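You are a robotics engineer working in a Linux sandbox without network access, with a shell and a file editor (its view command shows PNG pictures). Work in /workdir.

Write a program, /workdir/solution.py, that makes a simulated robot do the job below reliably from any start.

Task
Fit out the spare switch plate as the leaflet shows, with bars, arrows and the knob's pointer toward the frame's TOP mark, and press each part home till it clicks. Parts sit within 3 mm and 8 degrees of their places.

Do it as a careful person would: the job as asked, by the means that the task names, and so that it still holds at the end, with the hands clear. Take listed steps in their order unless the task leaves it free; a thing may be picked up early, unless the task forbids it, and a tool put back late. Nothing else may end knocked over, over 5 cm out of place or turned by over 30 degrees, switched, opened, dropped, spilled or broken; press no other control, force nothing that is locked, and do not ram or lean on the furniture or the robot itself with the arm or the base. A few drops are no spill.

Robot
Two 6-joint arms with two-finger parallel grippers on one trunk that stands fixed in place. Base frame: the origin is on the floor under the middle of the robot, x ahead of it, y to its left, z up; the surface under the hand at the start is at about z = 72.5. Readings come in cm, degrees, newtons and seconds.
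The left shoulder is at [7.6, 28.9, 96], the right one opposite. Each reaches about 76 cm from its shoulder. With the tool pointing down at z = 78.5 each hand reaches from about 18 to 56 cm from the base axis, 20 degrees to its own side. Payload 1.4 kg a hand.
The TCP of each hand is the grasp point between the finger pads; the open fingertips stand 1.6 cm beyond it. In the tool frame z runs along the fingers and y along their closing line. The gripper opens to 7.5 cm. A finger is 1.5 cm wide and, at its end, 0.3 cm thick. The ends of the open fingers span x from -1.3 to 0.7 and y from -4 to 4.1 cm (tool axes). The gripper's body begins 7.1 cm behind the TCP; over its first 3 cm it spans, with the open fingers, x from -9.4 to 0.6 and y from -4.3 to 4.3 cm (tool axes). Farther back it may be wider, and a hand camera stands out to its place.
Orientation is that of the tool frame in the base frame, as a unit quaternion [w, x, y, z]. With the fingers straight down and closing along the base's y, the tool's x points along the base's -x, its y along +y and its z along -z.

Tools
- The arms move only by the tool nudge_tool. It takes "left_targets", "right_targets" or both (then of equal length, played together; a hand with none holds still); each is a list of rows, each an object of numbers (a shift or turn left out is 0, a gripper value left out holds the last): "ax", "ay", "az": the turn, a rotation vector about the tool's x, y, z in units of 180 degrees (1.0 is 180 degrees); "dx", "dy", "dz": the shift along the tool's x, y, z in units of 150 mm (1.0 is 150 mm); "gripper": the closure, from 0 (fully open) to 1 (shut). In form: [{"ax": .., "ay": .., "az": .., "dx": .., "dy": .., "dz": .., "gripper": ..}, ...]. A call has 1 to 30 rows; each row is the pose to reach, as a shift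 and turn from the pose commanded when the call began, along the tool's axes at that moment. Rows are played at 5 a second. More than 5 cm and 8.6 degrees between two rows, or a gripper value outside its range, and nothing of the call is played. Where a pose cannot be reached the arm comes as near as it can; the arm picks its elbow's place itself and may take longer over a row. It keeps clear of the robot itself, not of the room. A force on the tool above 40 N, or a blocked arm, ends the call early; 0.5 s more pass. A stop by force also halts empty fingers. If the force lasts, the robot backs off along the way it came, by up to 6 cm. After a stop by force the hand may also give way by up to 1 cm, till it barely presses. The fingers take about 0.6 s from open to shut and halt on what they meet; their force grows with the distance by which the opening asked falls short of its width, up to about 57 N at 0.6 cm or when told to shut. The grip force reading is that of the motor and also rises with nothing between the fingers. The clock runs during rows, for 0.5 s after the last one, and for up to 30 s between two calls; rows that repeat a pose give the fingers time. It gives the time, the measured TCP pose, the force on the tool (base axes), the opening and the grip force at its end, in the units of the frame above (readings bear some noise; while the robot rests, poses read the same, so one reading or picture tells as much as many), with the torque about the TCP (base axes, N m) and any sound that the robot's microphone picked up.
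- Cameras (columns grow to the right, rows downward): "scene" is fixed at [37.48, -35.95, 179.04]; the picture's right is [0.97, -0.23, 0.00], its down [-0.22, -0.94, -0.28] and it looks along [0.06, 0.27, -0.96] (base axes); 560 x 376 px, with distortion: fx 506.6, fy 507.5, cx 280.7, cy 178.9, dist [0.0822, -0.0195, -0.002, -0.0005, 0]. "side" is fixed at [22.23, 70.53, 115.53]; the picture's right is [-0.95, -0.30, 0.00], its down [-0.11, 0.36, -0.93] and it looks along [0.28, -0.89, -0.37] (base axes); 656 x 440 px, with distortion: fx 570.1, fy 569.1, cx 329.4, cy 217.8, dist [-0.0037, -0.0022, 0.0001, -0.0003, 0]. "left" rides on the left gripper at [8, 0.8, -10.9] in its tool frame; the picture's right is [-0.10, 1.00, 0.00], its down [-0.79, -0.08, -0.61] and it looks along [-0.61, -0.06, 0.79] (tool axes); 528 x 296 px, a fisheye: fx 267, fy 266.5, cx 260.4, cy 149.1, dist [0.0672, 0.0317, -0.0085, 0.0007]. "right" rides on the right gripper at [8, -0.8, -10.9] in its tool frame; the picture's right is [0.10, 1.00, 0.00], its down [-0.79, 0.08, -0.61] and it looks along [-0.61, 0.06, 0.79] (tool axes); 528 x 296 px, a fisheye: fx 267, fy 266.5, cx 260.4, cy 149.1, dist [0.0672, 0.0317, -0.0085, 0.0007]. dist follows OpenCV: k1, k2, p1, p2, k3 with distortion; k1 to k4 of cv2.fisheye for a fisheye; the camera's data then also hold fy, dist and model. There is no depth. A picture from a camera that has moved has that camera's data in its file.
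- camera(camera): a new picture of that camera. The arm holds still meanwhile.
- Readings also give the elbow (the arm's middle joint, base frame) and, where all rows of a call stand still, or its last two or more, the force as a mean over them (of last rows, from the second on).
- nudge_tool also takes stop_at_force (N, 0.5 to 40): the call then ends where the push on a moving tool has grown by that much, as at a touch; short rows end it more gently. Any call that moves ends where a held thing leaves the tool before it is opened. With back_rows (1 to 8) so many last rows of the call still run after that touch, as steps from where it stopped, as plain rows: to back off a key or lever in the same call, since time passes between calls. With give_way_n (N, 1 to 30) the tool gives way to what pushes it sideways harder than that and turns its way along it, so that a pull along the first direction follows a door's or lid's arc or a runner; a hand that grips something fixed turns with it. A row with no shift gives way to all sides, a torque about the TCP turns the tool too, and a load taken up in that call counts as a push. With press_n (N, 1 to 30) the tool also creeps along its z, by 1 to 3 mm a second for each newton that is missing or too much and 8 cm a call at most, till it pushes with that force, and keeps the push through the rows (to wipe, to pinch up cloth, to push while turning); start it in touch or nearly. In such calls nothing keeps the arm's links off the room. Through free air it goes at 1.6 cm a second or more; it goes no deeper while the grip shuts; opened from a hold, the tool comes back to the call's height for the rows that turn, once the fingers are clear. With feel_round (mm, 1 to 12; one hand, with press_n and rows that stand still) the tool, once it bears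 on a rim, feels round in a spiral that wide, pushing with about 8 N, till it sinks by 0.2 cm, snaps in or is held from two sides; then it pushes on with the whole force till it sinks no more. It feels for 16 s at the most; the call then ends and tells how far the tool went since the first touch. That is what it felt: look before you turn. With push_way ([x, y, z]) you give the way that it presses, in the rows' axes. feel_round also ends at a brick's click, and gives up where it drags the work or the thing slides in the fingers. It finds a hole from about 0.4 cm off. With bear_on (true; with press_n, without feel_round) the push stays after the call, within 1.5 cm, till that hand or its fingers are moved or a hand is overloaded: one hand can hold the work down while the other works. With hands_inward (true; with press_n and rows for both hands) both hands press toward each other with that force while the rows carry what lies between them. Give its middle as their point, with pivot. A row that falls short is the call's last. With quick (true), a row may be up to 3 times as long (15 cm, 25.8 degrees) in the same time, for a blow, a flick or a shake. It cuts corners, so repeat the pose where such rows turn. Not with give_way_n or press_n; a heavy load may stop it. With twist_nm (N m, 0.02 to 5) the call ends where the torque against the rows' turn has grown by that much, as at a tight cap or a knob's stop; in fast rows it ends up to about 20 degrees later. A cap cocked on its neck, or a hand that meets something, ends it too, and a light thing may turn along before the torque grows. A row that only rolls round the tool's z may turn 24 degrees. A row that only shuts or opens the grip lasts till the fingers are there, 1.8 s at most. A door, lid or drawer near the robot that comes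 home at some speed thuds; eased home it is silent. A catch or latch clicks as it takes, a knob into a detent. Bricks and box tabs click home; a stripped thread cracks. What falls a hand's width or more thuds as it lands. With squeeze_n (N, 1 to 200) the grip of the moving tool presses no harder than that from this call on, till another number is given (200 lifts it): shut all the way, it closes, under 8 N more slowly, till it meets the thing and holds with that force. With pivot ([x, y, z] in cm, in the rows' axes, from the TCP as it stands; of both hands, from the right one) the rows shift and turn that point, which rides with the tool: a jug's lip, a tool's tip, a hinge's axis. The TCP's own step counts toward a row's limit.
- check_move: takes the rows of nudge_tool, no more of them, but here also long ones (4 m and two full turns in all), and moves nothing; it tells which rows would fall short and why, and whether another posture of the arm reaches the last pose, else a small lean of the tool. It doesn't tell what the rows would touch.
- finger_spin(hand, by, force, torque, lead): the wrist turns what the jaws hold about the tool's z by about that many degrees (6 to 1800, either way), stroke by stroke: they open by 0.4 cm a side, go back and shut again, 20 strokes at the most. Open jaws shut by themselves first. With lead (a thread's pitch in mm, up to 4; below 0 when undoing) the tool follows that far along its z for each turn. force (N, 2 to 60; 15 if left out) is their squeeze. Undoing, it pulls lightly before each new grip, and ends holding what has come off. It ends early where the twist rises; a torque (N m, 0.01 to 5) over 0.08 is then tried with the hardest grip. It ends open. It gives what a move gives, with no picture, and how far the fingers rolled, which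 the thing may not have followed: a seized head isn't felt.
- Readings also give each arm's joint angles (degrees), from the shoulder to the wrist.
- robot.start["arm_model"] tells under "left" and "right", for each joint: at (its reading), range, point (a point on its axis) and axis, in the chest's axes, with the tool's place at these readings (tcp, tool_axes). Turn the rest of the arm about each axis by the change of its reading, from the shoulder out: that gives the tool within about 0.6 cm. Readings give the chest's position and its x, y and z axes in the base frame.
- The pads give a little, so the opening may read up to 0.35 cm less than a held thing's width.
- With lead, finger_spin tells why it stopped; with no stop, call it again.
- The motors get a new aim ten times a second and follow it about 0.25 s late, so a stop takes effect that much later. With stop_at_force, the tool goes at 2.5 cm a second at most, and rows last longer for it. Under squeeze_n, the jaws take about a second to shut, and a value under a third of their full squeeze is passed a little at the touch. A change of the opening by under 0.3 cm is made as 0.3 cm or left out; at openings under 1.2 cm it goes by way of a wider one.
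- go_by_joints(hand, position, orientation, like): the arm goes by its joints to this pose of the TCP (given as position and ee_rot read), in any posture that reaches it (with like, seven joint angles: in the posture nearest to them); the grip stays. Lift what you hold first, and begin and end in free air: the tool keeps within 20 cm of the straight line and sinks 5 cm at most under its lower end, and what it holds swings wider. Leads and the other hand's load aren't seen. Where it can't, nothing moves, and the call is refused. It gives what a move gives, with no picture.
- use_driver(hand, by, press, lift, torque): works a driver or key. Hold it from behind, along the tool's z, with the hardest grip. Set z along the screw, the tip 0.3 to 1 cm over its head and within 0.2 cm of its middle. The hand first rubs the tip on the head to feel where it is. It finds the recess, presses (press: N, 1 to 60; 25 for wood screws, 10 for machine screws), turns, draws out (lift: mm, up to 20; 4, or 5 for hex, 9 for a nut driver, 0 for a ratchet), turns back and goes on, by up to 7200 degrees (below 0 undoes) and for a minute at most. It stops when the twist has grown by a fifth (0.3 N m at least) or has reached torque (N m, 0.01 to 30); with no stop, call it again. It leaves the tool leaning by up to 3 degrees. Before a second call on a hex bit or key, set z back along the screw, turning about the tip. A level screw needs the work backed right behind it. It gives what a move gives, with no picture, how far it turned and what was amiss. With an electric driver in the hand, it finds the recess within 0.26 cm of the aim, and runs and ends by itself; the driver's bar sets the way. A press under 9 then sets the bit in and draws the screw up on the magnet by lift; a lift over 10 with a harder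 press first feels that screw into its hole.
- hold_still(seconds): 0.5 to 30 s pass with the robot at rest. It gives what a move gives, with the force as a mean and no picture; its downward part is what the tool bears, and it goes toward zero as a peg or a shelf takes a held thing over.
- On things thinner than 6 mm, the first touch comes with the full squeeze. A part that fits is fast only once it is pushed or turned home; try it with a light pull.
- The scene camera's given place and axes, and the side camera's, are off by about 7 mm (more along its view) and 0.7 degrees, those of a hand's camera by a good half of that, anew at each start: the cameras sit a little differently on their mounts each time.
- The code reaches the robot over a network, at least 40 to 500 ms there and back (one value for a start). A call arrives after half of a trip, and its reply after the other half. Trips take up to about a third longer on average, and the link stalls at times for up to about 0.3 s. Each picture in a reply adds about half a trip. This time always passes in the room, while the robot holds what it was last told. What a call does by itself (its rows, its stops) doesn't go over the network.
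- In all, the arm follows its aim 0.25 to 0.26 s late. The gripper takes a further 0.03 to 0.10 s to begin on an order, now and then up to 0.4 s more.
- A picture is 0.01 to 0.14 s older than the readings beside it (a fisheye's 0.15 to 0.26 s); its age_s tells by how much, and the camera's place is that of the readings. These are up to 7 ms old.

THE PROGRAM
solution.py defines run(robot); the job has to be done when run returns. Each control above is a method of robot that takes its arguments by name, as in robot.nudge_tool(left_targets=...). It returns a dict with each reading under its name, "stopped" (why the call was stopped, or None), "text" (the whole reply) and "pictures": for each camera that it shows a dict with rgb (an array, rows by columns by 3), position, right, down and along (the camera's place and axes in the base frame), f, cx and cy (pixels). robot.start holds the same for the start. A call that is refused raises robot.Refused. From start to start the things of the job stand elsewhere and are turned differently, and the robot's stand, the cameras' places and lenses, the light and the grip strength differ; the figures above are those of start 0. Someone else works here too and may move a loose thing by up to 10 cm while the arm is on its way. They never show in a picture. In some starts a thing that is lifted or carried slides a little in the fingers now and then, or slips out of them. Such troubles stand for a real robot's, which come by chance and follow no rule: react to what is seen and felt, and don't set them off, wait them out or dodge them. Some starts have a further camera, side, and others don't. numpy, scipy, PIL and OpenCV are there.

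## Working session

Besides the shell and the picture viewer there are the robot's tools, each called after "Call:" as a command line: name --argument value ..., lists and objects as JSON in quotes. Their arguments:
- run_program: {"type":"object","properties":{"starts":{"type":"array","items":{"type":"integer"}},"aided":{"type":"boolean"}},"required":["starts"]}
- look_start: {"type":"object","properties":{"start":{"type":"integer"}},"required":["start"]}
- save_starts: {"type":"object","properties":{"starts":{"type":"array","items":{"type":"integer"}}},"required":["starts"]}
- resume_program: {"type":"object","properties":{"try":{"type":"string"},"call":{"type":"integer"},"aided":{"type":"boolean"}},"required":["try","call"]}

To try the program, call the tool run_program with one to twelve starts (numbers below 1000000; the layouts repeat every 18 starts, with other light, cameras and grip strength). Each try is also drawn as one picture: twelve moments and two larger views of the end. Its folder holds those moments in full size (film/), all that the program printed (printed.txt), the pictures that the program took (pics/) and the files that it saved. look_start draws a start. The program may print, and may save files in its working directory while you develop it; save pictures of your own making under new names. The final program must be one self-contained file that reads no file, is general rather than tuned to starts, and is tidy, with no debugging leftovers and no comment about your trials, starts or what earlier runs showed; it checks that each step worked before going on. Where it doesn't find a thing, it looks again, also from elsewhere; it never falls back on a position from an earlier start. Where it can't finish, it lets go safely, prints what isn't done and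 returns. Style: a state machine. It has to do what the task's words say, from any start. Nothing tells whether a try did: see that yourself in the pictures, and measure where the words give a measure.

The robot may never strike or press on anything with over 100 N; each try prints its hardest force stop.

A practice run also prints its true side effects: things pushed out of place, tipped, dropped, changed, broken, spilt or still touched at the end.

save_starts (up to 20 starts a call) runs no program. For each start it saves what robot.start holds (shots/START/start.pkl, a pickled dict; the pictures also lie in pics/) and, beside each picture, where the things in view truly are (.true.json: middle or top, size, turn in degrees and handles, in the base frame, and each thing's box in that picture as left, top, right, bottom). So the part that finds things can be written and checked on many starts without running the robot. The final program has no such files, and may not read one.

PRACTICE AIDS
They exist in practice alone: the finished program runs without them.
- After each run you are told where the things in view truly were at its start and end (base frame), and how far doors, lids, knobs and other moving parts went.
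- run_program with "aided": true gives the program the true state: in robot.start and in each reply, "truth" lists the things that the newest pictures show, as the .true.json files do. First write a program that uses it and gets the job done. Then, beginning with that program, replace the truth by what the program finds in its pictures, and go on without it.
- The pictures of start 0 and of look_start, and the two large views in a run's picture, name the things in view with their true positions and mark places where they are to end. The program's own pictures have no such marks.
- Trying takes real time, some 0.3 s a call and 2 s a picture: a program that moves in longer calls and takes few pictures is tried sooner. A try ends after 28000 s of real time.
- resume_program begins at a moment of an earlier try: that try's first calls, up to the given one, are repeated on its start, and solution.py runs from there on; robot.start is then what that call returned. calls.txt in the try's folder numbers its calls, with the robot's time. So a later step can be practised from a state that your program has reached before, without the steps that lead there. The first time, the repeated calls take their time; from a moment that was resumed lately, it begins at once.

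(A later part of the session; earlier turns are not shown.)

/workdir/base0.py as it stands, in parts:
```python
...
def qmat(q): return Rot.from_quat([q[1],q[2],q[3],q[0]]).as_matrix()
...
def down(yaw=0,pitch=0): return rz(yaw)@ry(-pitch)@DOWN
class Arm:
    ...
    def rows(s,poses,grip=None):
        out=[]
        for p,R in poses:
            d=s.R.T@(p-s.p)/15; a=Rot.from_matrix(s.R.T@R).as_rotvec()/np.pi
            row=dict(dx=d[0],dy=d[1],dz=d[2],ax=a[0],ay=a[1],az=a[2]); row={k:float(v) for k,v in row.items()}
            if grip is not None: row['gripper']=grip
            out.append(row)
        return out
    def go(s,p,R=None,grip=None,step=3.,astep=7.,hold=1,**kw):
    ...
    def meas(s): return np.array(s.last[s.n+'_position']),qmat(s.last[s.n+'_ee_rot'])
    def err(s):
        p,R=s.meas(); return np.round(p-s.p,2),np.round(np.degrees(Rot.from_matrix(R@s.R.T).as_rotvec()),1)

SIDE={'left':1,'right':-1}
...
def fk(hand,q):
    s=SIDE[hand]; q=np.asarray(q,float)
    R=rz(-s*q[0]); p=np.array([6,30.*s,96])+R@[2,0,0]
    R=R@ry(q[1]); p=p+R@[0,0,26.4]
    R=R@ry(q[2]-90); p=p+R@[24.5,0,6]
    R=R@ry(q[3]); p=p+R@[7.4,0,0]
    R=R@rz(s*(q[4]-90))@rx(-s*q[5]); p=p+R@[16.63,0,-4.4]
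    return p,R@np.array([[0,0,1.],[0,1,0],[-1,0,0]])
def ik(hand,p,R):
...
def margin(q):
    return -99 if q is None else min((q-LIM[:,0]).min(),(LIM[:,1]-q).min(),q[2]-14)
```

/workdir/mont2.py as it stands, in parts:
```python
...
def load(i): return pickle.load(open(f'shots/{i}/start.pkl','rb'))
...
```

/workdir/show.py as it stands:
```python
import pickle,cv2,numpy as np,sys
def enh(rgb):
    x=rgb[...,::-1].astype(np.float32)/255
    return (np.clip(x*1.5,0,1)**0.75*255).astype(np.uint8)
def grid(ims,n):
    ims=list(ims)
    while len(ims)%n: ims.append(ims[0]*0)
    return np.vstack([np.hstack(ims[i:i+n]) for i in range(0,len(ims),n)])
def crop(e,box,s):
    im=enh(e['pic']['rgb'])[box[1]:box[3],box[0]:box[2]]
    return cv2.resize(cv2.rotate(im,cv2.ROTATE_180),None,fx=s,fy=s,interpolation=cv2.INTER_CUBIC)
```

View /workdir/v/a.png

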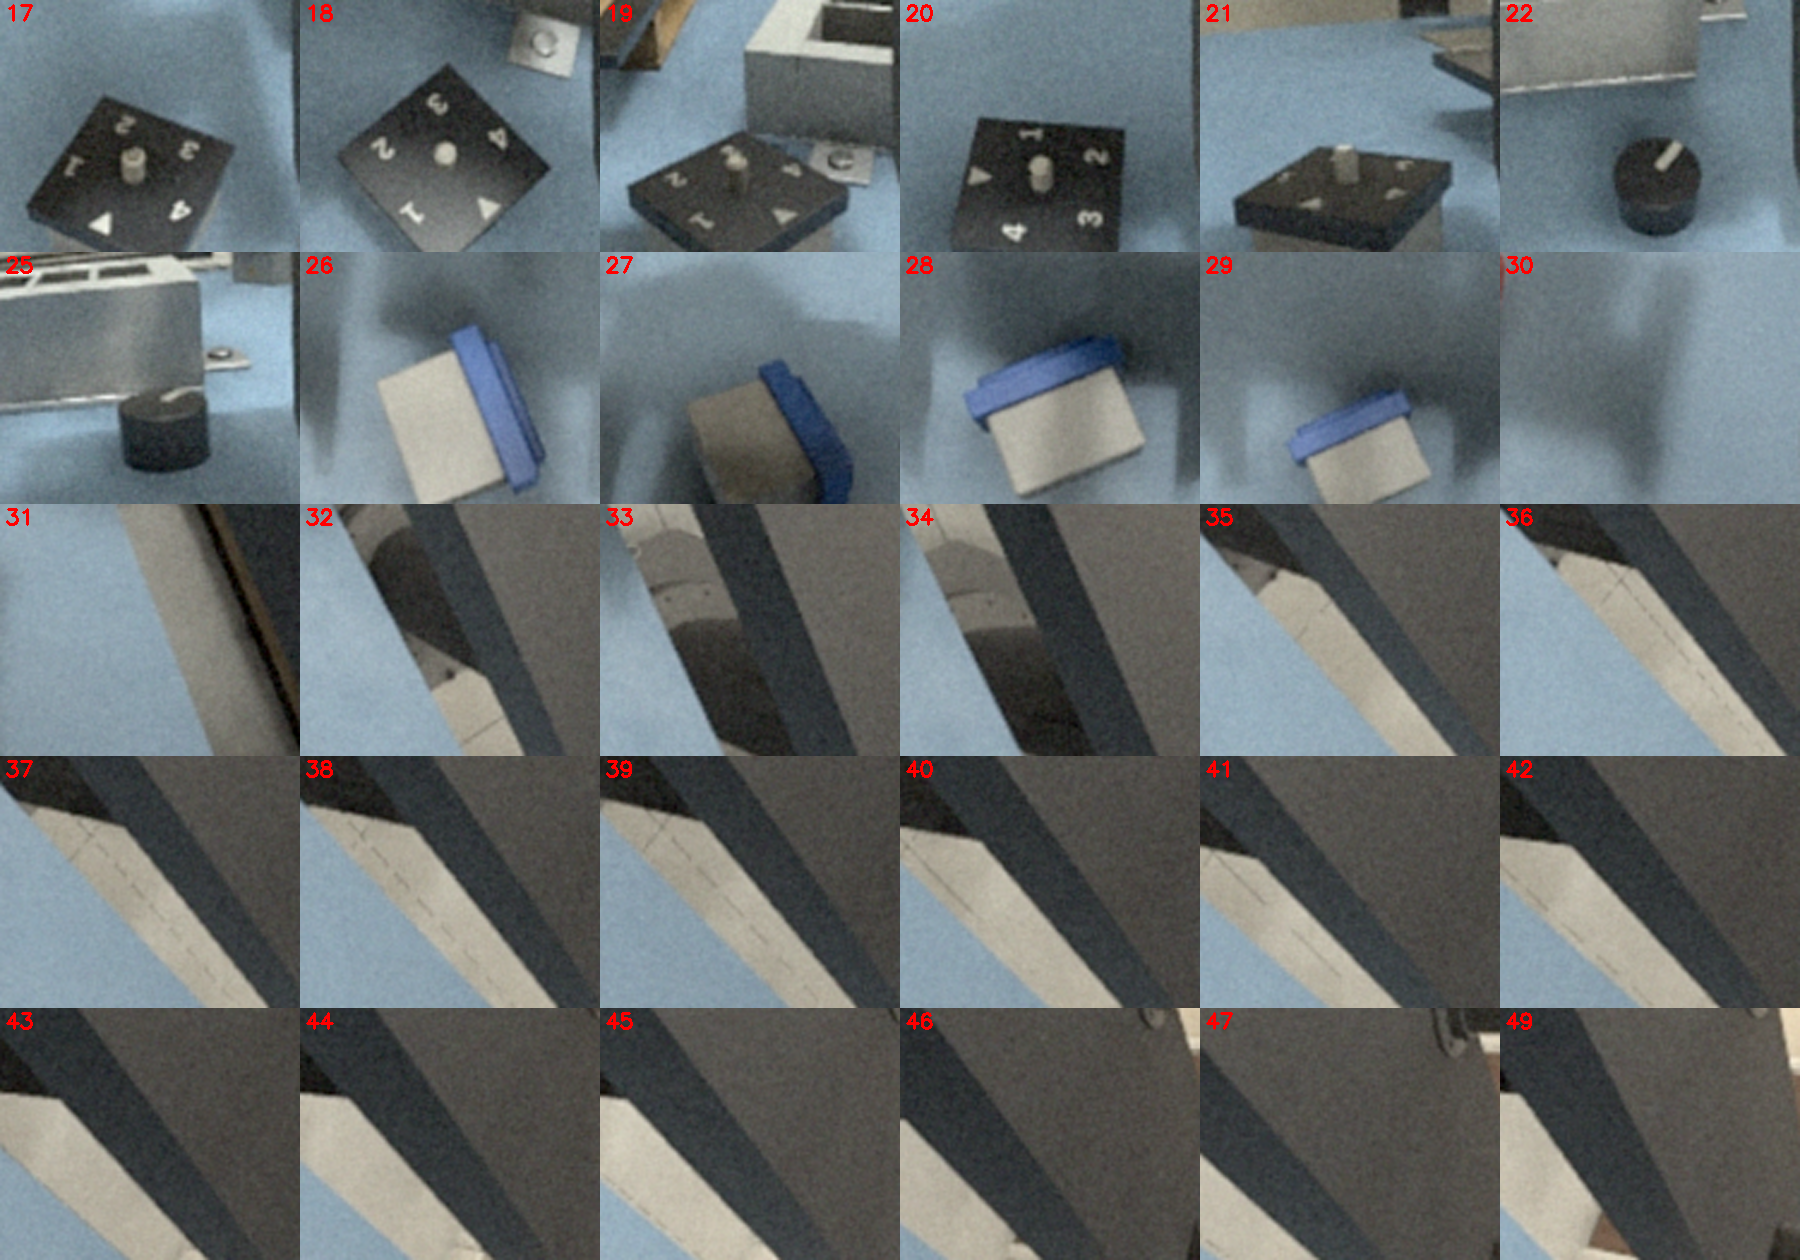

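View /workdir/v/b.png

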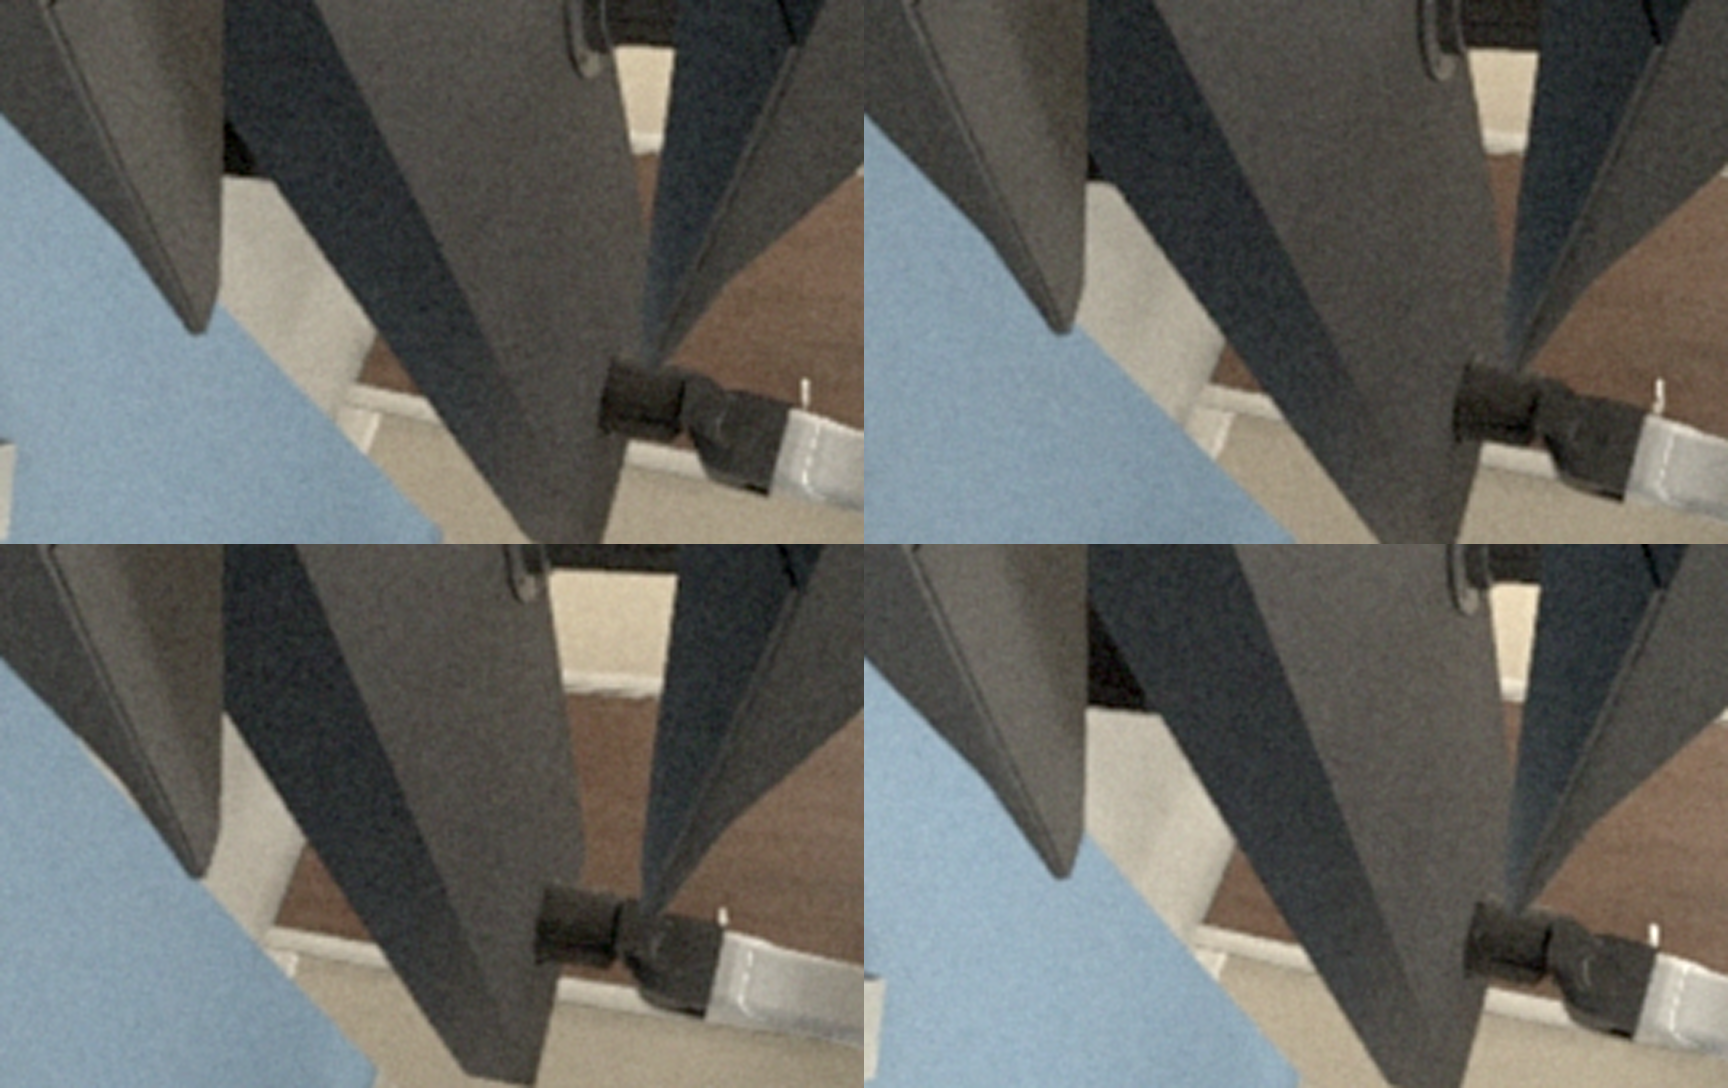

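```bash
cd /workdir; python3 -c "
from show import *
from base0 import *
np.set_printoptions(precision=1,suppress=True,linewidth=200)
L=pickle.load(open('runs/003_start0/log.pkl','rb'))
for i,e in enumerate(L[:34]):
    h=e['hand'];s=e['st'];p,R=e['cmd']
    print(i,e['tag'][:8],p,np.array(s[h+'_position'])-p,np.degrees(Rot.from_matrix(qmat(s[h+'_ee_rot'])@R.T).as_rotvec()),np.delete(s[h+'_joint angles'],2),s[h+'_contact_force'],s[h+'_gripper_width'],s[h+'_grip_force'])
"
```

```text
0 fingers0 [30. 25. 86.] [-0.   0.2 -0. ] [0.1 0.1 0. ] [  9.7  10.1 122.1  47.9  90.1   9.7] [1.5, -0.1, -0.1] 7.49 0.1
1 fingers0 [30. 25. 86.] [-0.1  0.2 -0. ] [ 0.2  0.2 -0.1] [  9.8  10.1 122.1  48.1  90.1   9.7] [-0.3, -0.9, -0.3] 6.01 0.1
2 fingers0 [30. 25. 86.] [-0.   0.1 -0. ] [ 0.1 -0.2 -0.1] [  9.8   9.9 122.2  47.7  90.1   9.7] [1.5, -0.8, -1.0] 4.5 0.0
3 fingers0 [30. 25. 86.] [-0.   0.1 -0. ] [ 0.1 -0.1 -0.1] [  9.8   9.9 122.3  47.7  90.2   9.7] [0.9, -0.4, 0.3] 2.99 0.0
4 fingers0 [30. 25. 86.] [-0.1  0.1 -0. ] [ 0.2  0.  -0.1] [  9.8   9.9 122.2  47.8  90.2   9.7] [0.3, -0.6, -0.2] 1.51 0.1
5 fingers1 [30. 25. 86.] [-0.1  0.1 -0. ] [ 0.2  0.1 -0.1] [  9.8   9.9 122.2  48.   90.2   9.7] [0.4, -0.4, -1.4] 0.0 44.3
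6 fingers0 [30. 25. 86.] [-0.1  0.1 -0. ] [ 0.2  0.1 -0.1] [  9.8   9.9 122.2  48.   90.2   9.7] [-1.0, 0.6, -0.6] 7.44 0.0
7 frame [42.2  7.  85.5] [-0.2 -0.1  0.1] [-0.1 -0.2 -0.2] [29.8 47.9 65.2 66.7 90.  29.6] [-2.4, 2.0, -0.2] 7.44 0.1
8 frame [48.7 11.8 82.3] [-0.1 -0.1  0.1] [0.  0.  0.1] [ 27.6  56.4  56.9  66.7  90.  -52.3] [0.0, -1.7, -0.4] 7.44 0.0
9 frame [47.1  2.8 82.3] [-0.   0.1  0. ] [-0.1 -0.1 -0.2] [28.3 57.2 55.6 67.2 89.9 88.1] [0.9, -0.6, -0.6] 7.44 0.0
10 frame [44.2  7.  78.7] [-0.  -0.   0.1] [-0.3 -0.1  0.2] [ 33.2  38.   99.7  20.7 103.3  30.9] [0.0, 0.3, 0.5] 7.44 0.1
11 frame [49.   4.9 78.7] [0.1 0.  0.4] [ 0.  -0.2  0.1] [ 31.5  61.3  54.2  57.7  82.7 -47.9] [-0.2, 0.4, 0.8] 7.44 0.1
12 frame [48.7  9.7 79.2] [ 0.1 -0.1  0.4] [-0.4 -0.4 -0.1] [20.1 53.2 69.7 56.6 89.8 90. ] [-1.3, -1.0, 2.3] 7.44 0.0
13 cover [53.8  7.  83.3] [-0.1  0.2 -0.4] [0.1 0.5 0.5] [25.5 65.4 37.7 63.8 96.4 25.2] [2.6, -1.5, 0.4] 7.44 0.0
14 cover [57.8  7.  78.3] [ 0.1 -0.   0.3] [-0.5 -0.   0.4] [ 25.8  60.7  59.6  32.2 102.4  23.2] [0.1, 0.2, 2.0] 7.44 0.1
15 cover [58.9 15.  78.3] [ 0.  -0.2  0.3] [ 0.  -0.2  0.4] [17.  59.7 60.3 35.8 97.3 15.7] [1.0, -0.3, 0.7] 7.44 0.0
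16 cover [60.2 19.4 79.2] [ 0.  -0.2  0.3] [-0.1 -0.1  0.2] [  8.8  66.   45.   52.5  70.7 -48.3] [-1.7, 0.8, 0.6] 7.44 0.0
17 fan regu [48.1 25.3 79.4] [ 0.  -0.2  0.1] [-0.2 -0.1 -0.3] [ 5.9 52.5 71.  56.3 89.8  5.6] [0.1, 0.1, 0.7] 7.44 0.1
18 fan regu [49.8 26.3 79.9] [ 0.  -0.   0.3] [-0.4 -0.2  0.4] [ 15.2  64.6  52.1  74.9 105.8 -52.8] [0.6, 0.1, 0.1] 7.44 0.2
19 fan regu [49.2 28.1 78.5] [ 0.1 -0.   0.4] [-0.  -0.3  0.2] [  0.7  42.   91.   39.4  71.4 -67.9] [-0.2, -0.1, 0.6] 7.44 0.0
20 fan regu [49.5 23.3 79.4] [0.  0.1 0.3] [ 0.  -0.4  0. ] [ 3.2 48.3 78.6 52.7 89.9 73.1] [-0.7, 0.7, 0.5] 7.44 0.0
21 fan regu [46.9 25.3 77.6] [ 0.2 -0.   0.3] [ 0.  -0.2  0.3] [  7.7  28.6 124.4  -8.   94.5   6.4] [1.1, 0.7, 0.7] 7.44 0.1
22 regulato [37.5 -0.6 76.8] [ 0.2 -0.1  0.4] [-0.2 -0.5  0.2] [40.4 56.  70.  53.6 90.1 40.6] [-0.2, -0.5, 0.0] 7.44 0.1
23 regulato [38.6  2.2 75.9] [ 0.1 -0.1  0.3] [-0.3 -0.5  0.3] [ 39.4  41.2 100.6  20.4  80.1 -28.8] [0.2, -0.5, 1.1] 7.44 0.1
24 regulato [38.9 -2.6 76.8] [ 0.1 -0.1  0.3] [-0.2 -0.3  0. ] [ 39.6  50.2  81.5  47.9  90.  109.7] [-0.2, -0.6, 1.0] 7.44 0.1
25 regulato [36.3 -0.6 75. ] [ 0.1 -0.1  0.3] [-0.5 -0.   0.3] [ 51.5  39.3 110.6   6.4 116.6  46.2] [-1.0, 0.0, 1.7] 7.44 0.1
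26 blue swi [31.1 -9.7 78.2] [0.  0.1 0.2] [-0.  -0.5  0.4] [29.6 52.3 83.9 65.5 78.4 27. ] [0.7, -0.2, 0.2] 7.49 0.0
27 blue swi [29.5 -9.7 77.4] [0.1 0.1 0.2] [ 0.3 -0.2  0.1] [ 37.4  28.4 118.7  28.6  92.8  37.3] [-0.5, 0.8, -0.1] 7.49 0.1
28 blue swi [31.9 -8.6 78.1] [ 0.1 -0.1  0.1] [-0.  -0.6 -0. ] [ 23.9  23.4 134.8  13.   72.1 115.2] [0.6, 0.3, 1.5] 7.49 0.0
29 blue swi [ 32.4 -12.8  76.4] [-0.4  4.1  6.9] [  6.2 -64.6 155.2] [ 23.9  14.4 131.5  26.1  71.5 117.7] [0.0, -0.4, 0.8] 7.49 0.1
30 blue swi [ 29.8 -12.2  76.1] [ 3.2 -2.2 12.1] [  12.4   66.1 -148.3] [ 12.   12.  120.1  53.3  68.7 118. ] [0.6, -0.4, 0.0] 7.49 0.0
31 blue swi [28.6 -9.7 75.8] [  5.4 -11.2  16.7] [  27.    58.3 -123.7] [ -1.6  19.5 103.1  82.   67.8 117.8] [-1.0, 0.0, 0.4] 7.49 0.0
32 red swit [ 36.9 -25.4  78.2] [-14.1   4.1  19. ] [   7.5   47.3 -123.3] [-28.7 -17.3 146.9  77.6  38.8  95.1] [4.2, 0.6, 0.5] 7.49 0.0
33 red swit [ 35.3 -25.4  77.4] [-11.8   7.2  18.4] [  26.    57.7 -123.8] [ -9.7 -19.1 143.3  69.   44.6 117.6] [0.6, -0.6, 0.1] 7.49 0.0
```

```bash
cd /workdir; cat >> base0.py <<'E'
def travel(s,p,R,grip=None,hold=1):
    q0=ik(s.n,s.p,s.R); q1=ik(s.n,p,R)
    fine=[fk(s.n,q0+(q1-q0)*t) for t in np.linspace(0,1,200)]
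    zmin=min(s.p[2],p[2])
    poses=[]; lp,lR=s.p,s.R
    for a,B in fine:
        a[2]=max(a[2],zmin)
        if np.linalg.norm(a-lp)>3.2 or np.degrees(Rot.from_matrix(lR.T@B).magnitude())>6.5: poses.append((a,B)); lp,lR=a,B
    poses+=[(np.array(p,float),R)]*(hold+1)
    while poses:
        part,poses=poses[:30],poses[30:]
        s.last=s.r.nudge_tool(**{s.n+'_targets':s.rows(part,grip)})
        s.p,s.R=part[-1]
        if s.last['stopped']: print('STOP',s.last['stopped']); break
    return s.last
Arm.travel=travel
E
cat base0.py > solution.py; cat >> solution.py <<'E'
def run(robot):
    A={h:Arm(robot,h) for h in SIDE}; log=[]
    T={t['name']:t for t in robot.start['truth']}
    def snap(a,tag):
        st=robot.hold_still(seconds=0.5)
        r=robot.camera(camera=a.n); log.append(dict(tag=tag,hand=a.n,pic=r['pictures'][a.n],st={k:v for k,v in st.items() if k not in('text','pictures')},cmd=(a.p,a.R)))
    def view(h,tag,c,yaw,pitch,dist=4,grip=None):
        a=A[h]; R=down(yaw,pitch)
        look=R@np.array([-.61,0,.79])
        p=np.array(c,float)-look*dist
        if margin(ik(h,p,R))<3 or margin(ik(h,[p[0],p[1],max(82,p[2])],R))<1: return
        a.go(a.p+[0,0,max(0,82-a.p[2])],hold=0); a.travel([p[0],p[1],max(82,p[2])],R,hold=0); a.go(p,R,grip=grip); snap(a,tag)
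    A['left'].travel([30,40,95],down(0))
    R=A['right']
    for g in [0,.2,.4,.6,.8,1,0]:
        R.go([30,-45,86],down(0),grip=g,hold=4); snap(R,'fingers%.1f'%g)
    for n in ['blue switch module','red switch module','blank module','socket guard','socket module','red barred rocker','yellow switch module']:
        c=np.array(T[n]['centre']); c[2]=T[n]['foot_top_z'][1]-.3
        for yaw,pitch in [(-60,-25),(-60,25),(0,-20),(0,10),(0,40),(30,38),(60,20),(110,25),(110,-20)]:
            view('right',n,c,yaw,pitch,3.)
    R.go(R.p+[0,0,8])
    for p,pitch in [([66,-17,88],35),([66,-5,88],35),([73,-19,94],45),([72,-8,96],48),([64,-18,82],30)]:
        if margin(ik('right',p,down(8,pitch)))>1: R.travel(p,down(8,pitch)); snap(R,'leaflet')
    pickle.dump(log,open('log.pkl','wb'))
E
```

```text
(no output)
```

Call:
run_program --starts '[0]' --aided true

```text
start 0: the program ran to its end; ended at 283 s after 249 calls; force stops 0; side effects: none; picture: runs/004_start0/film.png
truly, at the start (base frame, cm): socket module middle [68.8, -11.0, 74.1], turned -146.0 degrees; fan regulator middle [50.2, 25.3, 74.5], turned 58.0 degrees; blank module middle [50.5, -18.2, 73.5], turned 106.0 degrees; blue switch module middle [31.9, -9.7, 73.5], turned 118.0 degrees; blue barred rocker middle [61.3, -34.3, 74.6], turned -75.0 degrees; yellow switch module middle [59.7, -16.2, 73.5], turned -145.0 degrees; yellow barred rocker middle [58.6, -24.2, 74.6], turned -75.0 degrees; red switch module middle [37.7, -25.4, 73.5], turned -12.0 degrees; red barred rocker middle [59.9, -29.3, 74.6], turned -75.0 degrees; regulator knob middle [39.6, -0.6, 73.2], turned -130.0 degrees; socket guard middle [47.3, -36.2, 73.6], turned -168.0 degrees; plate cover middle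 [63.3, 7.1, 75.7], turned -81.0 degrees; cover rest middle [63.3, 7.1, 73.9], turned -81.0 degrees; cream towel middle [61.4, -58.7, 74.3], its own corners [[50.8, -63.3, 73.0], [60.0, -66.4, 73.0], [73.3, -70.0, 72.9], [52.8, -59.1, 78.2]], 32% lying open
truly, at the end (base frame, cm): socket module middle [68.8, -11.0, 74.1], turned -146.0 degrees; fan regulator middle [50.2, 25.3, 74.5], turned 58.0 degrees; blank module middle [50.5, -18.2, 73.5], turned 106.0 degrees; blue switch module middle [31.9, -9.7, 73.5], turned 118.0 degrees; blue barred rocker middle [61.3, -34.3, 74.6], turned -75.0 degrees; yellow switch module middle [59.7, -16.2, 73.5], turned -145.0 degrees; yellow barred rocker middle [58.6, -24.2, 74.6], turned -75.0 degrees; red switch module middle [37.7, -25.4, 73.5], turned -12.0 degrees; red barred rocker middle [59.9, -29.3, 74.6], turned -75.0 degrees; regulator knob middle [39.6, -0.6, 73.2], turned -130.0 degrees; socket guard middle [47.3, -36.2, 73.6], turned -168.0 degrees; plate cover middle [63.3, 7.1, 75.7], turned -81.0 degrees; rocker board middle [59.9, -29.3, 73.5], turned -75.0 degrees; switch plate leaflet middle [86.1, -6.1, 85.8], turned -82.0 degrees; cover rest middle [63.3, 7.1, 73.9], turned -81.0 degrees
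```

```bash
cd /workdir; python3 -c "
from show import *
L=pickle.load(open('runs/004_start0/log.pkl','rb'))
print([(i,e['tag'][:7]) for i,e in enumerate(L)])
ims=[]
for i in range(7,len(L)):
    if L[i]['tag'] in ('leaflet','red barred rocker'): continue
    im=crop(L[i],(205,85,325,185),1.9); cv2.putText(im,str(i),(5,20),0,.7,(0,0,255),2); ims.append(im)
cv2.imwrite('v/a.png',grid(ims,8))
ims=[crop(e,(150,40,380,190),2.5) for e in L if e['tag']=='red barred rocker']
cv2.imwrite('v/b.png',grid(ims,3))
"
```

```text
[(0, 'fingers'), (1, 'fingers'), (2, 'fingers'), (3, 'fingers'), (4, 'fingers'), (5, 'fingers'), (6, 'fingers'), (7, 'blue sw'), (8, 'blue sw'), (9, 'blue sw'), (10, 'blue sw'), (11, 'blue sw'), (12, 'blue sw'), (13, 'blue sw'), (14, 'blue sw'), (15, 'blue sw'), (16, 'red swi'), (17, 'red swi'), (18, 'red swi'), (19, 'red swi'), (20, 'red swi'), (21, 'red swi'), (22, 'red swi'), (23, 'red swi'), (24, 'red swi'), (25, 'blank m'), (26, 'blank m'), (27, 'blank m'), (28, 'blank m'), (29, 'blank m'), (30, 'blank m'), (31, 'blank m'), (32, 'blank m'), (33, 'socket '), (34, 'socket '), (35, 'socket '), (36, 'socket '), (37, 'socket '), (38, 'socket '), (39, 'socket '), (40, 'socket '), (41, 'socket '), (42, 'red bar'), (43, 'red bar'), (44, 'red bar'), (45, 'red bar'), (46, 'red bar'), (47, 'red bar'), (48, 'yellow '), (49, 'yellow '), (50, 'yellow '), (51, 'leaflet'), (52, 'leaflet')]
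```

View /workdir/v/a.png

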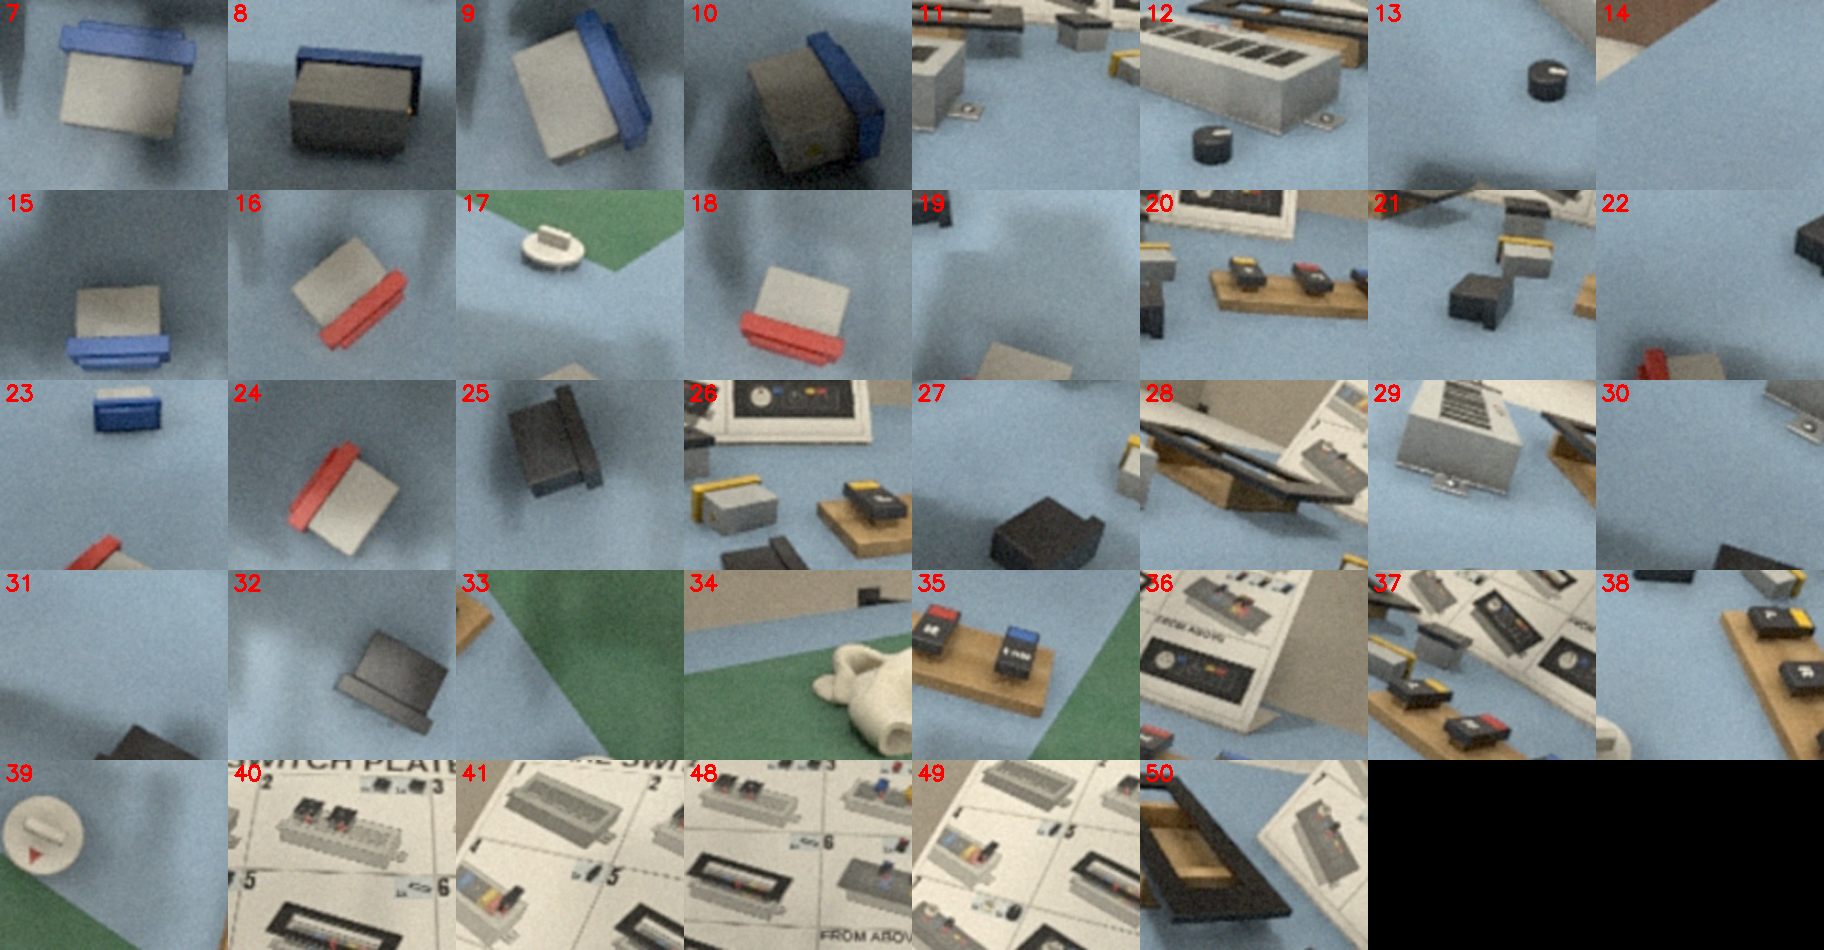

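View /workdir/v/b.png

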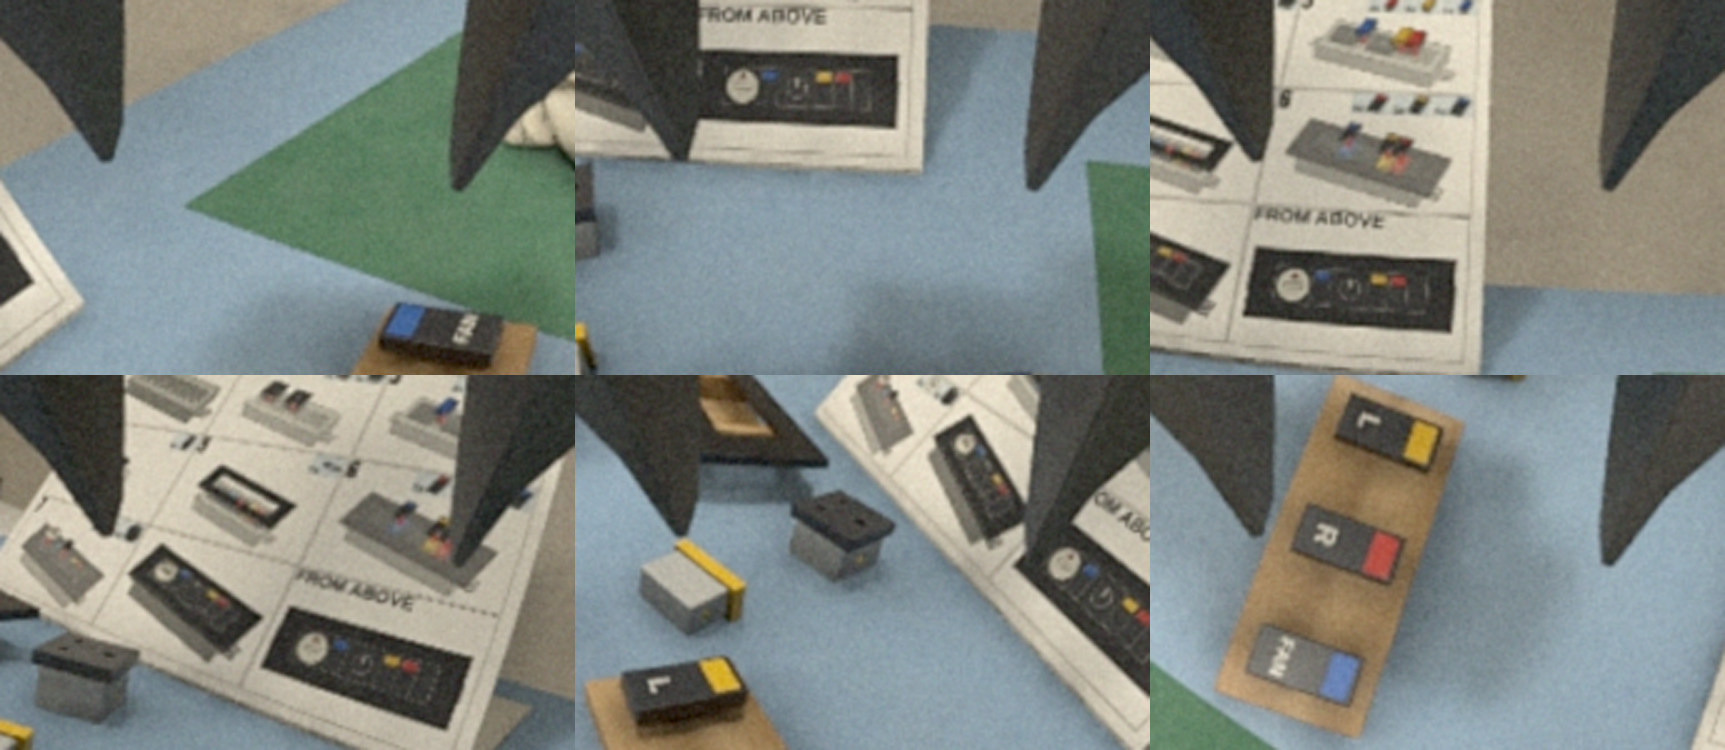

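```bash
cd /workdir; python3 -c "
from show import *
from base0 import *
np.set_printoptions(precision=1,suppress=True,linewidth=200)
L=pickle.load(open('runs/004_start0/log.pkl','rb'))
for i,e in enumerate(L[:18]):
    if i<8: continue
    h=e['hand'];s=e['st'];p,R=e['cmd']
    print(i,e['tag'][:8],p,np.array(s[h+'_position'])-p,np.degrees(Rot.from_matrix(qmat(s[h+'_ee_rot'])@R.T).as_rotvec()),np.delete(s[h+'_joint angles'],2),ik(h,p,R))
"; sed -n 40,52p runs/004_start0/calls.txt
```

```text
8 blue swi [30.6 -7.4 75.9] [-0.1  0.1  0.3] [0.2 0.1 0.1] [ 47.7  34.4 112.9  40.7 113.6 109.2] [ 47.6  34.8 113.   40.2 113.8 109.3]
9 blue swi [31.  -9.7 77.4] [0.1 0.  0.2] [-0.1 -0.4  0. ] [30.3 49.  90.  58.1 80.3 28.8] [30.2 49.3 90.1 58.1 80.1 28.7]
10 blue swi [29.7 -9.7 76.5] [-0.1  0.1  0.1] [ 0.1 -0.1  0.2] [ 39.2  27.  123.8  21.3  96.3  38.6] [ 38.9  27.3 123.5  21.4  96.3  38.5]
11 blue swi [29.  -9.7 75.1] [0.2 0.  6.8] [-0.9  7.2  0.4] [ 48.9   8.3 137.8  11.4 114.4  43.2] [ 52.4  22.5 147.5 -17.2 120.6  44.8]
12 blue swi [ 29.4 -11.2  75.2] [0.4 0.2 7. ] [-0.7  6.9  0.5] [ 38.5   2.6 144.6   1.1  91.8   8.5] [ 41.4  19.7 155.6 -32.8  97.    9.1]
13 blue swi [ 30.6 -11.9  76.1] [0.4 0.2 7. ] [-0.9  6.8  0.5] [ 33.2  15.4 122.1  30.7  78.1 -25.1] [ 35.1  21.8 135.4   4.6  81.7 -23.6]
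14 blue swi [ 32.8 -12.2  75.9] [0.6 0.2 6.5] [-0.8  6.6  0.2] [ 26.9  24.9 111.1  47.3  63.  -82.7] [ 28.2  28.4 124.3  23.4  65.3 -80.9]
15 blue swi [ 32.2 -10.6  77.4] [0.6 0.1 6.6] [-0.6  6.7  0.4] [ 49.   36.7  94.8  63.1 102.9 -60.8] [ 51.4  41.4 104.9  44.5 107.  -56.9]
16 red swit [ 37.4 -24.8  77.4] [0.6 0.3 6.1] [-1.1  6.9  0.4] [-5.5 42.9 90.  68.9 71.7 51.9] [ -6.8  44.6 101.7  49.3  70.2  50.5]
17 red swit [ 36.4 -23.1  75.9] [0.5 0.3 6.2] [-0.7  6.9  0.5] [ 17.8  22.3 115.   43.6 113.   76.1] [ 18.3  26.3 128.1  20.2 114.4  77.1]
40 45.4 s nudge_tool
41 46.5 s hold_still
42 46.5 s camera
43 47.5 s nudge_tool
44 49.0 s nudge_tool
45 49.7 s nudge_tool
46 50.8 s hold_still
47 50.8 s camera
48 52.0 s nudge_tool
49 53.6 s nudge_tool
50 54.9 s nudge_tool
51 56.0 s hold_still
52 56.0 s camera
```

```bash
cd /workdir; cat >> base0.py <<'E'
def resync(s):
    p,R=s.meas()
    if np.linalg.norm(p-s.p)>1.2 or np.degrees(Rot.from_matrix(R.T@s.R).magnitude())>2.5:
        print('RESYNC',s.err(),[l for l in s.last['text'].split('\n') if not l.startswith(('left_','right_','chest','t:'))]); s.p,s.R=p,R
Arm.resync=resync
E
cat base0.py > solution.py; cat >> solution.py <<'E'
def run(robot):
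    A={h:Arm(robot,h) for h in SIDE}; log=[]
    T={t['name']:t for t in robot.start['truth']}
    def snap(a,tag):
        st=robot.hold_still(seconds=0.5)
        r=robot.camera(camera=a.n); log.append(dict(tag=tag,hand=a.n,pic=r['pictures'][a.n],st={k:v for k,v in st.items() if k not in('text','pictures')},cmd=(a.p,a.R)))
    def view(h,tag,c,yaw,pitch,dist=4,grip=None):
        a=A[h]; R=down(yaw,pitch)
        look=R@np.array([-.61,0,.79])
        p=np.array(c,float)-look*dist
        if margin(ik(h,p,R))<3 or margin(ik(h,[p[0],p[1],max(82,p[2])],R))<1: return
        a.go(a.p+[0,0,max(0,82-a.p[2])],hold=0); a.resync(); a.travel([p[0],p[1],max(82,p[2])],R,hold=0); a.resync(); a.go(p,R,grip=grip); a.resync(); snap(a,tag)
    A['left'].travel([30,40,95],down(0))
    R=A['right']
    R.travel([30,-9,84],down(0,40)); r=robot.check_move(right_targets=R.rows([(np.array([29,-9.7,75.1]),down(0,40))])); print(r)
    for n in ['blue switch module','red switch module','blank module','socket guard','socket module','red barred rocker']:
        c=np.array(T[n]['centre']); c[2]=T[n]['foot_top_z'][1]-.3
        for yaw,pitch in [(-60,-25),(-60,35),(0,-20),(0,10),(0,40),(30,38),(60,20),(110,35),(110,-20)]:
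            view('right',n,c,yaw,pitch,3.)
    R.go(R.p+[0,0,8])
    pickle.dump(log,open('log.pkl','wb'))
E
```

```text
(no output)
```

Call:
run_program --starts '[12]' --aided true

```text
start 12: the program ran to its end; ended at 252 s after 164 calls; force stops 0; side effects: none; picture: runs/005_start12/film.png
truly, at the start (base frame, cm): socket module middle [61.3, -37.0, 74.1], turned 53.0 degrees; fan regulator middle [34.5, 5.2, 74.5], turned 138.0 degrees; blank module middle [64.0, -12.7, 73.5], turned 119.0 degrees; blue switch module middle [30.5, -13.1, 73.5], turned -89.0 degrees; blue barred rocker middle [52.1, -35.8, 74.6], turned -84.0 degrees; yellow switch module middle [69.5, -31.5, 73.5], turned 42.0 degrees; yellow barred rocker middle [51.0, -25.5, 74.6], turned -84.0 degrees; red switch module middle [42.3, -14.8, 73.5], turned 53.0 degrees; red barred rocker middle [51.5, -30.6, 74.6], turned -84.0 degrees; regulator knob middle [45.6, 35.8, 73.2], turned 12.0 degrees; socket guard middle [60.9, -5.4, 73.6], turned 36.0 degrees; plate cover middle [63.0, 11.6, 75.7], turned -95.0 degrees; rocker board middle [51.5, -30.6, 73.5], turned -84.0 degrees; cover rest middle [63.0, 11.6, 73.9], turned -95.0 degrees
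truly, at the end (base frame, cm): socket module middle [61.3, -37.0, 74.1], turned 53.0 degrees; fan regulator middle [34.5, 5.2, 74.5], turned 138.0 degrees; blank module middle [64.0, -12.7, 73.5], turned 119.0 degrees; blue switch module middle [30.5, -13.1, 73.5], turned -89.0 degrees; blue barred rocker middle [52.2, -35.8, 74.6], turned -84.0 degrees; yellow switch module middle [69.5, -31.5, 73.5], turned 42.0 degrees; yellow barred rocker middle [51.1, -25.5, 74.6], turned -84.0 degrees; red switch module middle [42.3, -14.8, 73.5], turned 53.0 degrees; red barred rocker middle [51.6, -30.6, 74.6], turned -84.0 degrees; regulator knob middle [45.6, 35.8, 73.2], turned 12.0 degrees; socket guard middle [60.9, -5.4, 73.6], turned 36.0 degrees; plate cover middle [63.0, 11.6, 75.7], turned -95.0 degrees; rocker board middle [51.6, -30.6, 73.5], turned -84.0 degrees; cream towel middle [61.4, -58.7, 74.3], its own corners [[50.8, -63.3, 73.0], [59.9, -66.4, 73.0], [73.3, -70.0, 72.9], [52.8, -59.1, 78.2]], 32% lying open
'blue barred rocker', 'centre': [52.1, -35.8, 74.6], 'size': [2.1, 4.4, 0.8], 'yaw': -84.0, 'tilt': 0, 'foot_top_z': [74.2, 75.0]}, {'name': 'yellow switch module', 'centre': [69.5, -31.5, 73.5], 'size': [2.2, 4.5, 3.6], 'yaw': 42.0, 'tilt': 86, 'foot_top_z': [72.3, 74.8]}, {'name': 'yellow barred rocker', 'centre': [51.0, -25.5, 74.6], 'size': [2.1, 4.4, 0.8], 'yaw': -84.0, 'tilt': 0, 'foot_top_z': [74.2, 75.0]}, {'name': 'red switch module', 'centre': [42.3, -14.8, 73.5], 'size': [2.2, 4.5, 3.6], 'yaw': 53.0, 'tilt': 86, 'foot_top_z': [72.3, 74.8]}, {'name': 'red barred rocker', 'centre': [51.5, -30.6, 74.6], 'size': [2.1, 4.4, 0.8], 'yaw': -84.0, 'tilt': 0, 'foot_top_z': [74.2, 75.0]}, {'name': 'regulator knob', 'centre': [45.6, 35.8, 73.2], 'size':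 [2.4, 2.4, 1.5], 'yaw': 12.0, 'tilt': 0, 'foot_top_z': [72.5, 74.0]}, {'name': 'socket guard', 'centre': [60.9, -5.4, 73.6], 'size': [4.0, 4.0, 2.1], 'yaw': 36.0, 'tilt': 0, 'foot_top_z': [72.5, 74.6]}, {'name': 'plate cover', 'centre': [63.0, 11.6, 75.7], 'size': [24.5, 8.9, 0.8], 'yaw': -95.0, 'tilt': 0, 'foot_top_z': [75.3, 76.0]}, {'name': 'rocker board', 'centre': [51.5, -30.6, 73.5], 'size': [15.0, 6.4, 2.1], 'yaw': -84.0, 'tilt': 0, 'foot_top_z': [72.5, 74.6]}, {'name': 'cover rest', 'centre': [63.0, 11.6, 73.9], 'size': [13.2, 9.2, 2.8], 'yaw': -95.0, 'tilt': 0, 'foot_top_z': [72.5, 75.3]}], 'pictures': {}}
RESYNC (array([0.26, 0.07, 0.  ]), array([-1.1,  7. ,  0.3])) ["right hand out of reach, approached as far as the arm can: row 4 (row 4: the arm would meet the robot's body; short by 0.1 cm and 3.0 degrees)", "right joints allow a turn about the tool's z of: [80.0, -110.0]"]
RESYNC (array([0.14, 0.17, 6.92]), array([-1. ,  7. ,  0.4])) ["right hand out of reach, approached as far as the arm can: row 1 (row 1: the arm would meet the robot's body; short by 2.3 cm and 2.0 degrees)", "right joints allow a turn about the tool's z of: [80.0, -110.0]"]
RESYNC (array([-0.36,  1.  ,  0.  ]), array([ -1.8,   4.5, -20.1])) ["right hand out of reach, approached as far as the arm can: row 2 (row 2: the arm would meet the robot's body; short by 0.3 cm and 4.0 degrees)", "right joints allow a turn about the tool's z of: [90.0, -90.0]"]
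RESYNC (array([-0.35,  1.  ,  6.76]), array([ -1.8,   4.3, -20.1])) ["right hand out of reach, approached as far as the arm can: row 1 (row 1: the arm would meet the robot's body; short by 2.2 cm and 7.0 degrees)", "right joints allow a turn about the tool's z of: [90.0, -90.0]"]
```

```bash
cd /workdir; head -c 900 runs/005_start12/printed.txt; python3 -c "
from show import *
L=pickle.load(open('runs/005_start12/log.pkl','rb'))
print([(i,e['tag'][:9]) for i,e in enumerate(L)])
ims=[]
for i in range(len(L)):
    if L[i]['tag'] in ('leaflet',): continue
    im=crop(L[i],(205,90,325,190),2.1); cv2.putText(im,str(i),(5,20),0,.7,(0,0,255),2); ims.append(im)
cv2.imwrite('v/a.png',grid(ims,7))
"
```

```text
{'stopped': None, 'text': "right hand would fall short: row 1 (row 1: the arm would meet the robot's body; short by 8.5 cm and 0.0 degrees; no clear posture reaches the last pose from here; it does with the tool turned by [0.0, -15.0, 0.0] degrees about the base axes)", 'right hand would fall short': "row 1 (row 1: the arm would meet the robot's body; short by 8.5 cm and 0.0 degrees; no clear posture reaches the last pose from here; it does with the tool turned by [0.0, -15.0, 0.0] degrees about the base axes)", 'truth': [{'name': 'socket module', 'centre': [61.3, -37.0, 74.1], 'size': [4.4, 4.5, 3.2], 'yaw': 53.0, 'tilt': 0, 'foot_top_z': [72.5, 75.7]}, {'name': 'fan regulator', 'centre': [34.5, 5.2, 74.5], 'size': [4.4, 4.5, 4.1], 'yaw': 138.0, 'tilt': 0, 'foot_top_z': [72.5, 76.6]}, {'name': 'blank module', 'centre': [64.0, -12.7, 73.5], 'size': [2.2, 4.5, 3.2], 'yaw': 119.0, 'tilt': [(0, 'blue swit'), (1, 'blue swit'), (2, 'blue swit'), (3, 'blue swit'), (4, 'blue swit'), (5, 'blue swit'), (6, 'blue swit'), (7, 'blue swit'), (8, 'blue swit'), (9, 'red switc'), (10, 'red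 switc'), (11, 'red switc'), (12, 'red switc'), (13, 'red switc'), (14, 'red switc'), (15, 'red switc'), (16, 'red switc'), (17, 'red switc'), (18, 'blank mod'), (19, 'blank mod'), (20, 'socket gu'), (21, 'socket gu'), (22, 'socket mo'), (23, 'socket mo'), (24, 'socket mo'), (25, 'socket mo'), (26, 'red barre'), (27, 'red barre'), (28, 'red barre'), (29, 'red barre'), (30, 'red barre'), (31, 'red barre')]
```

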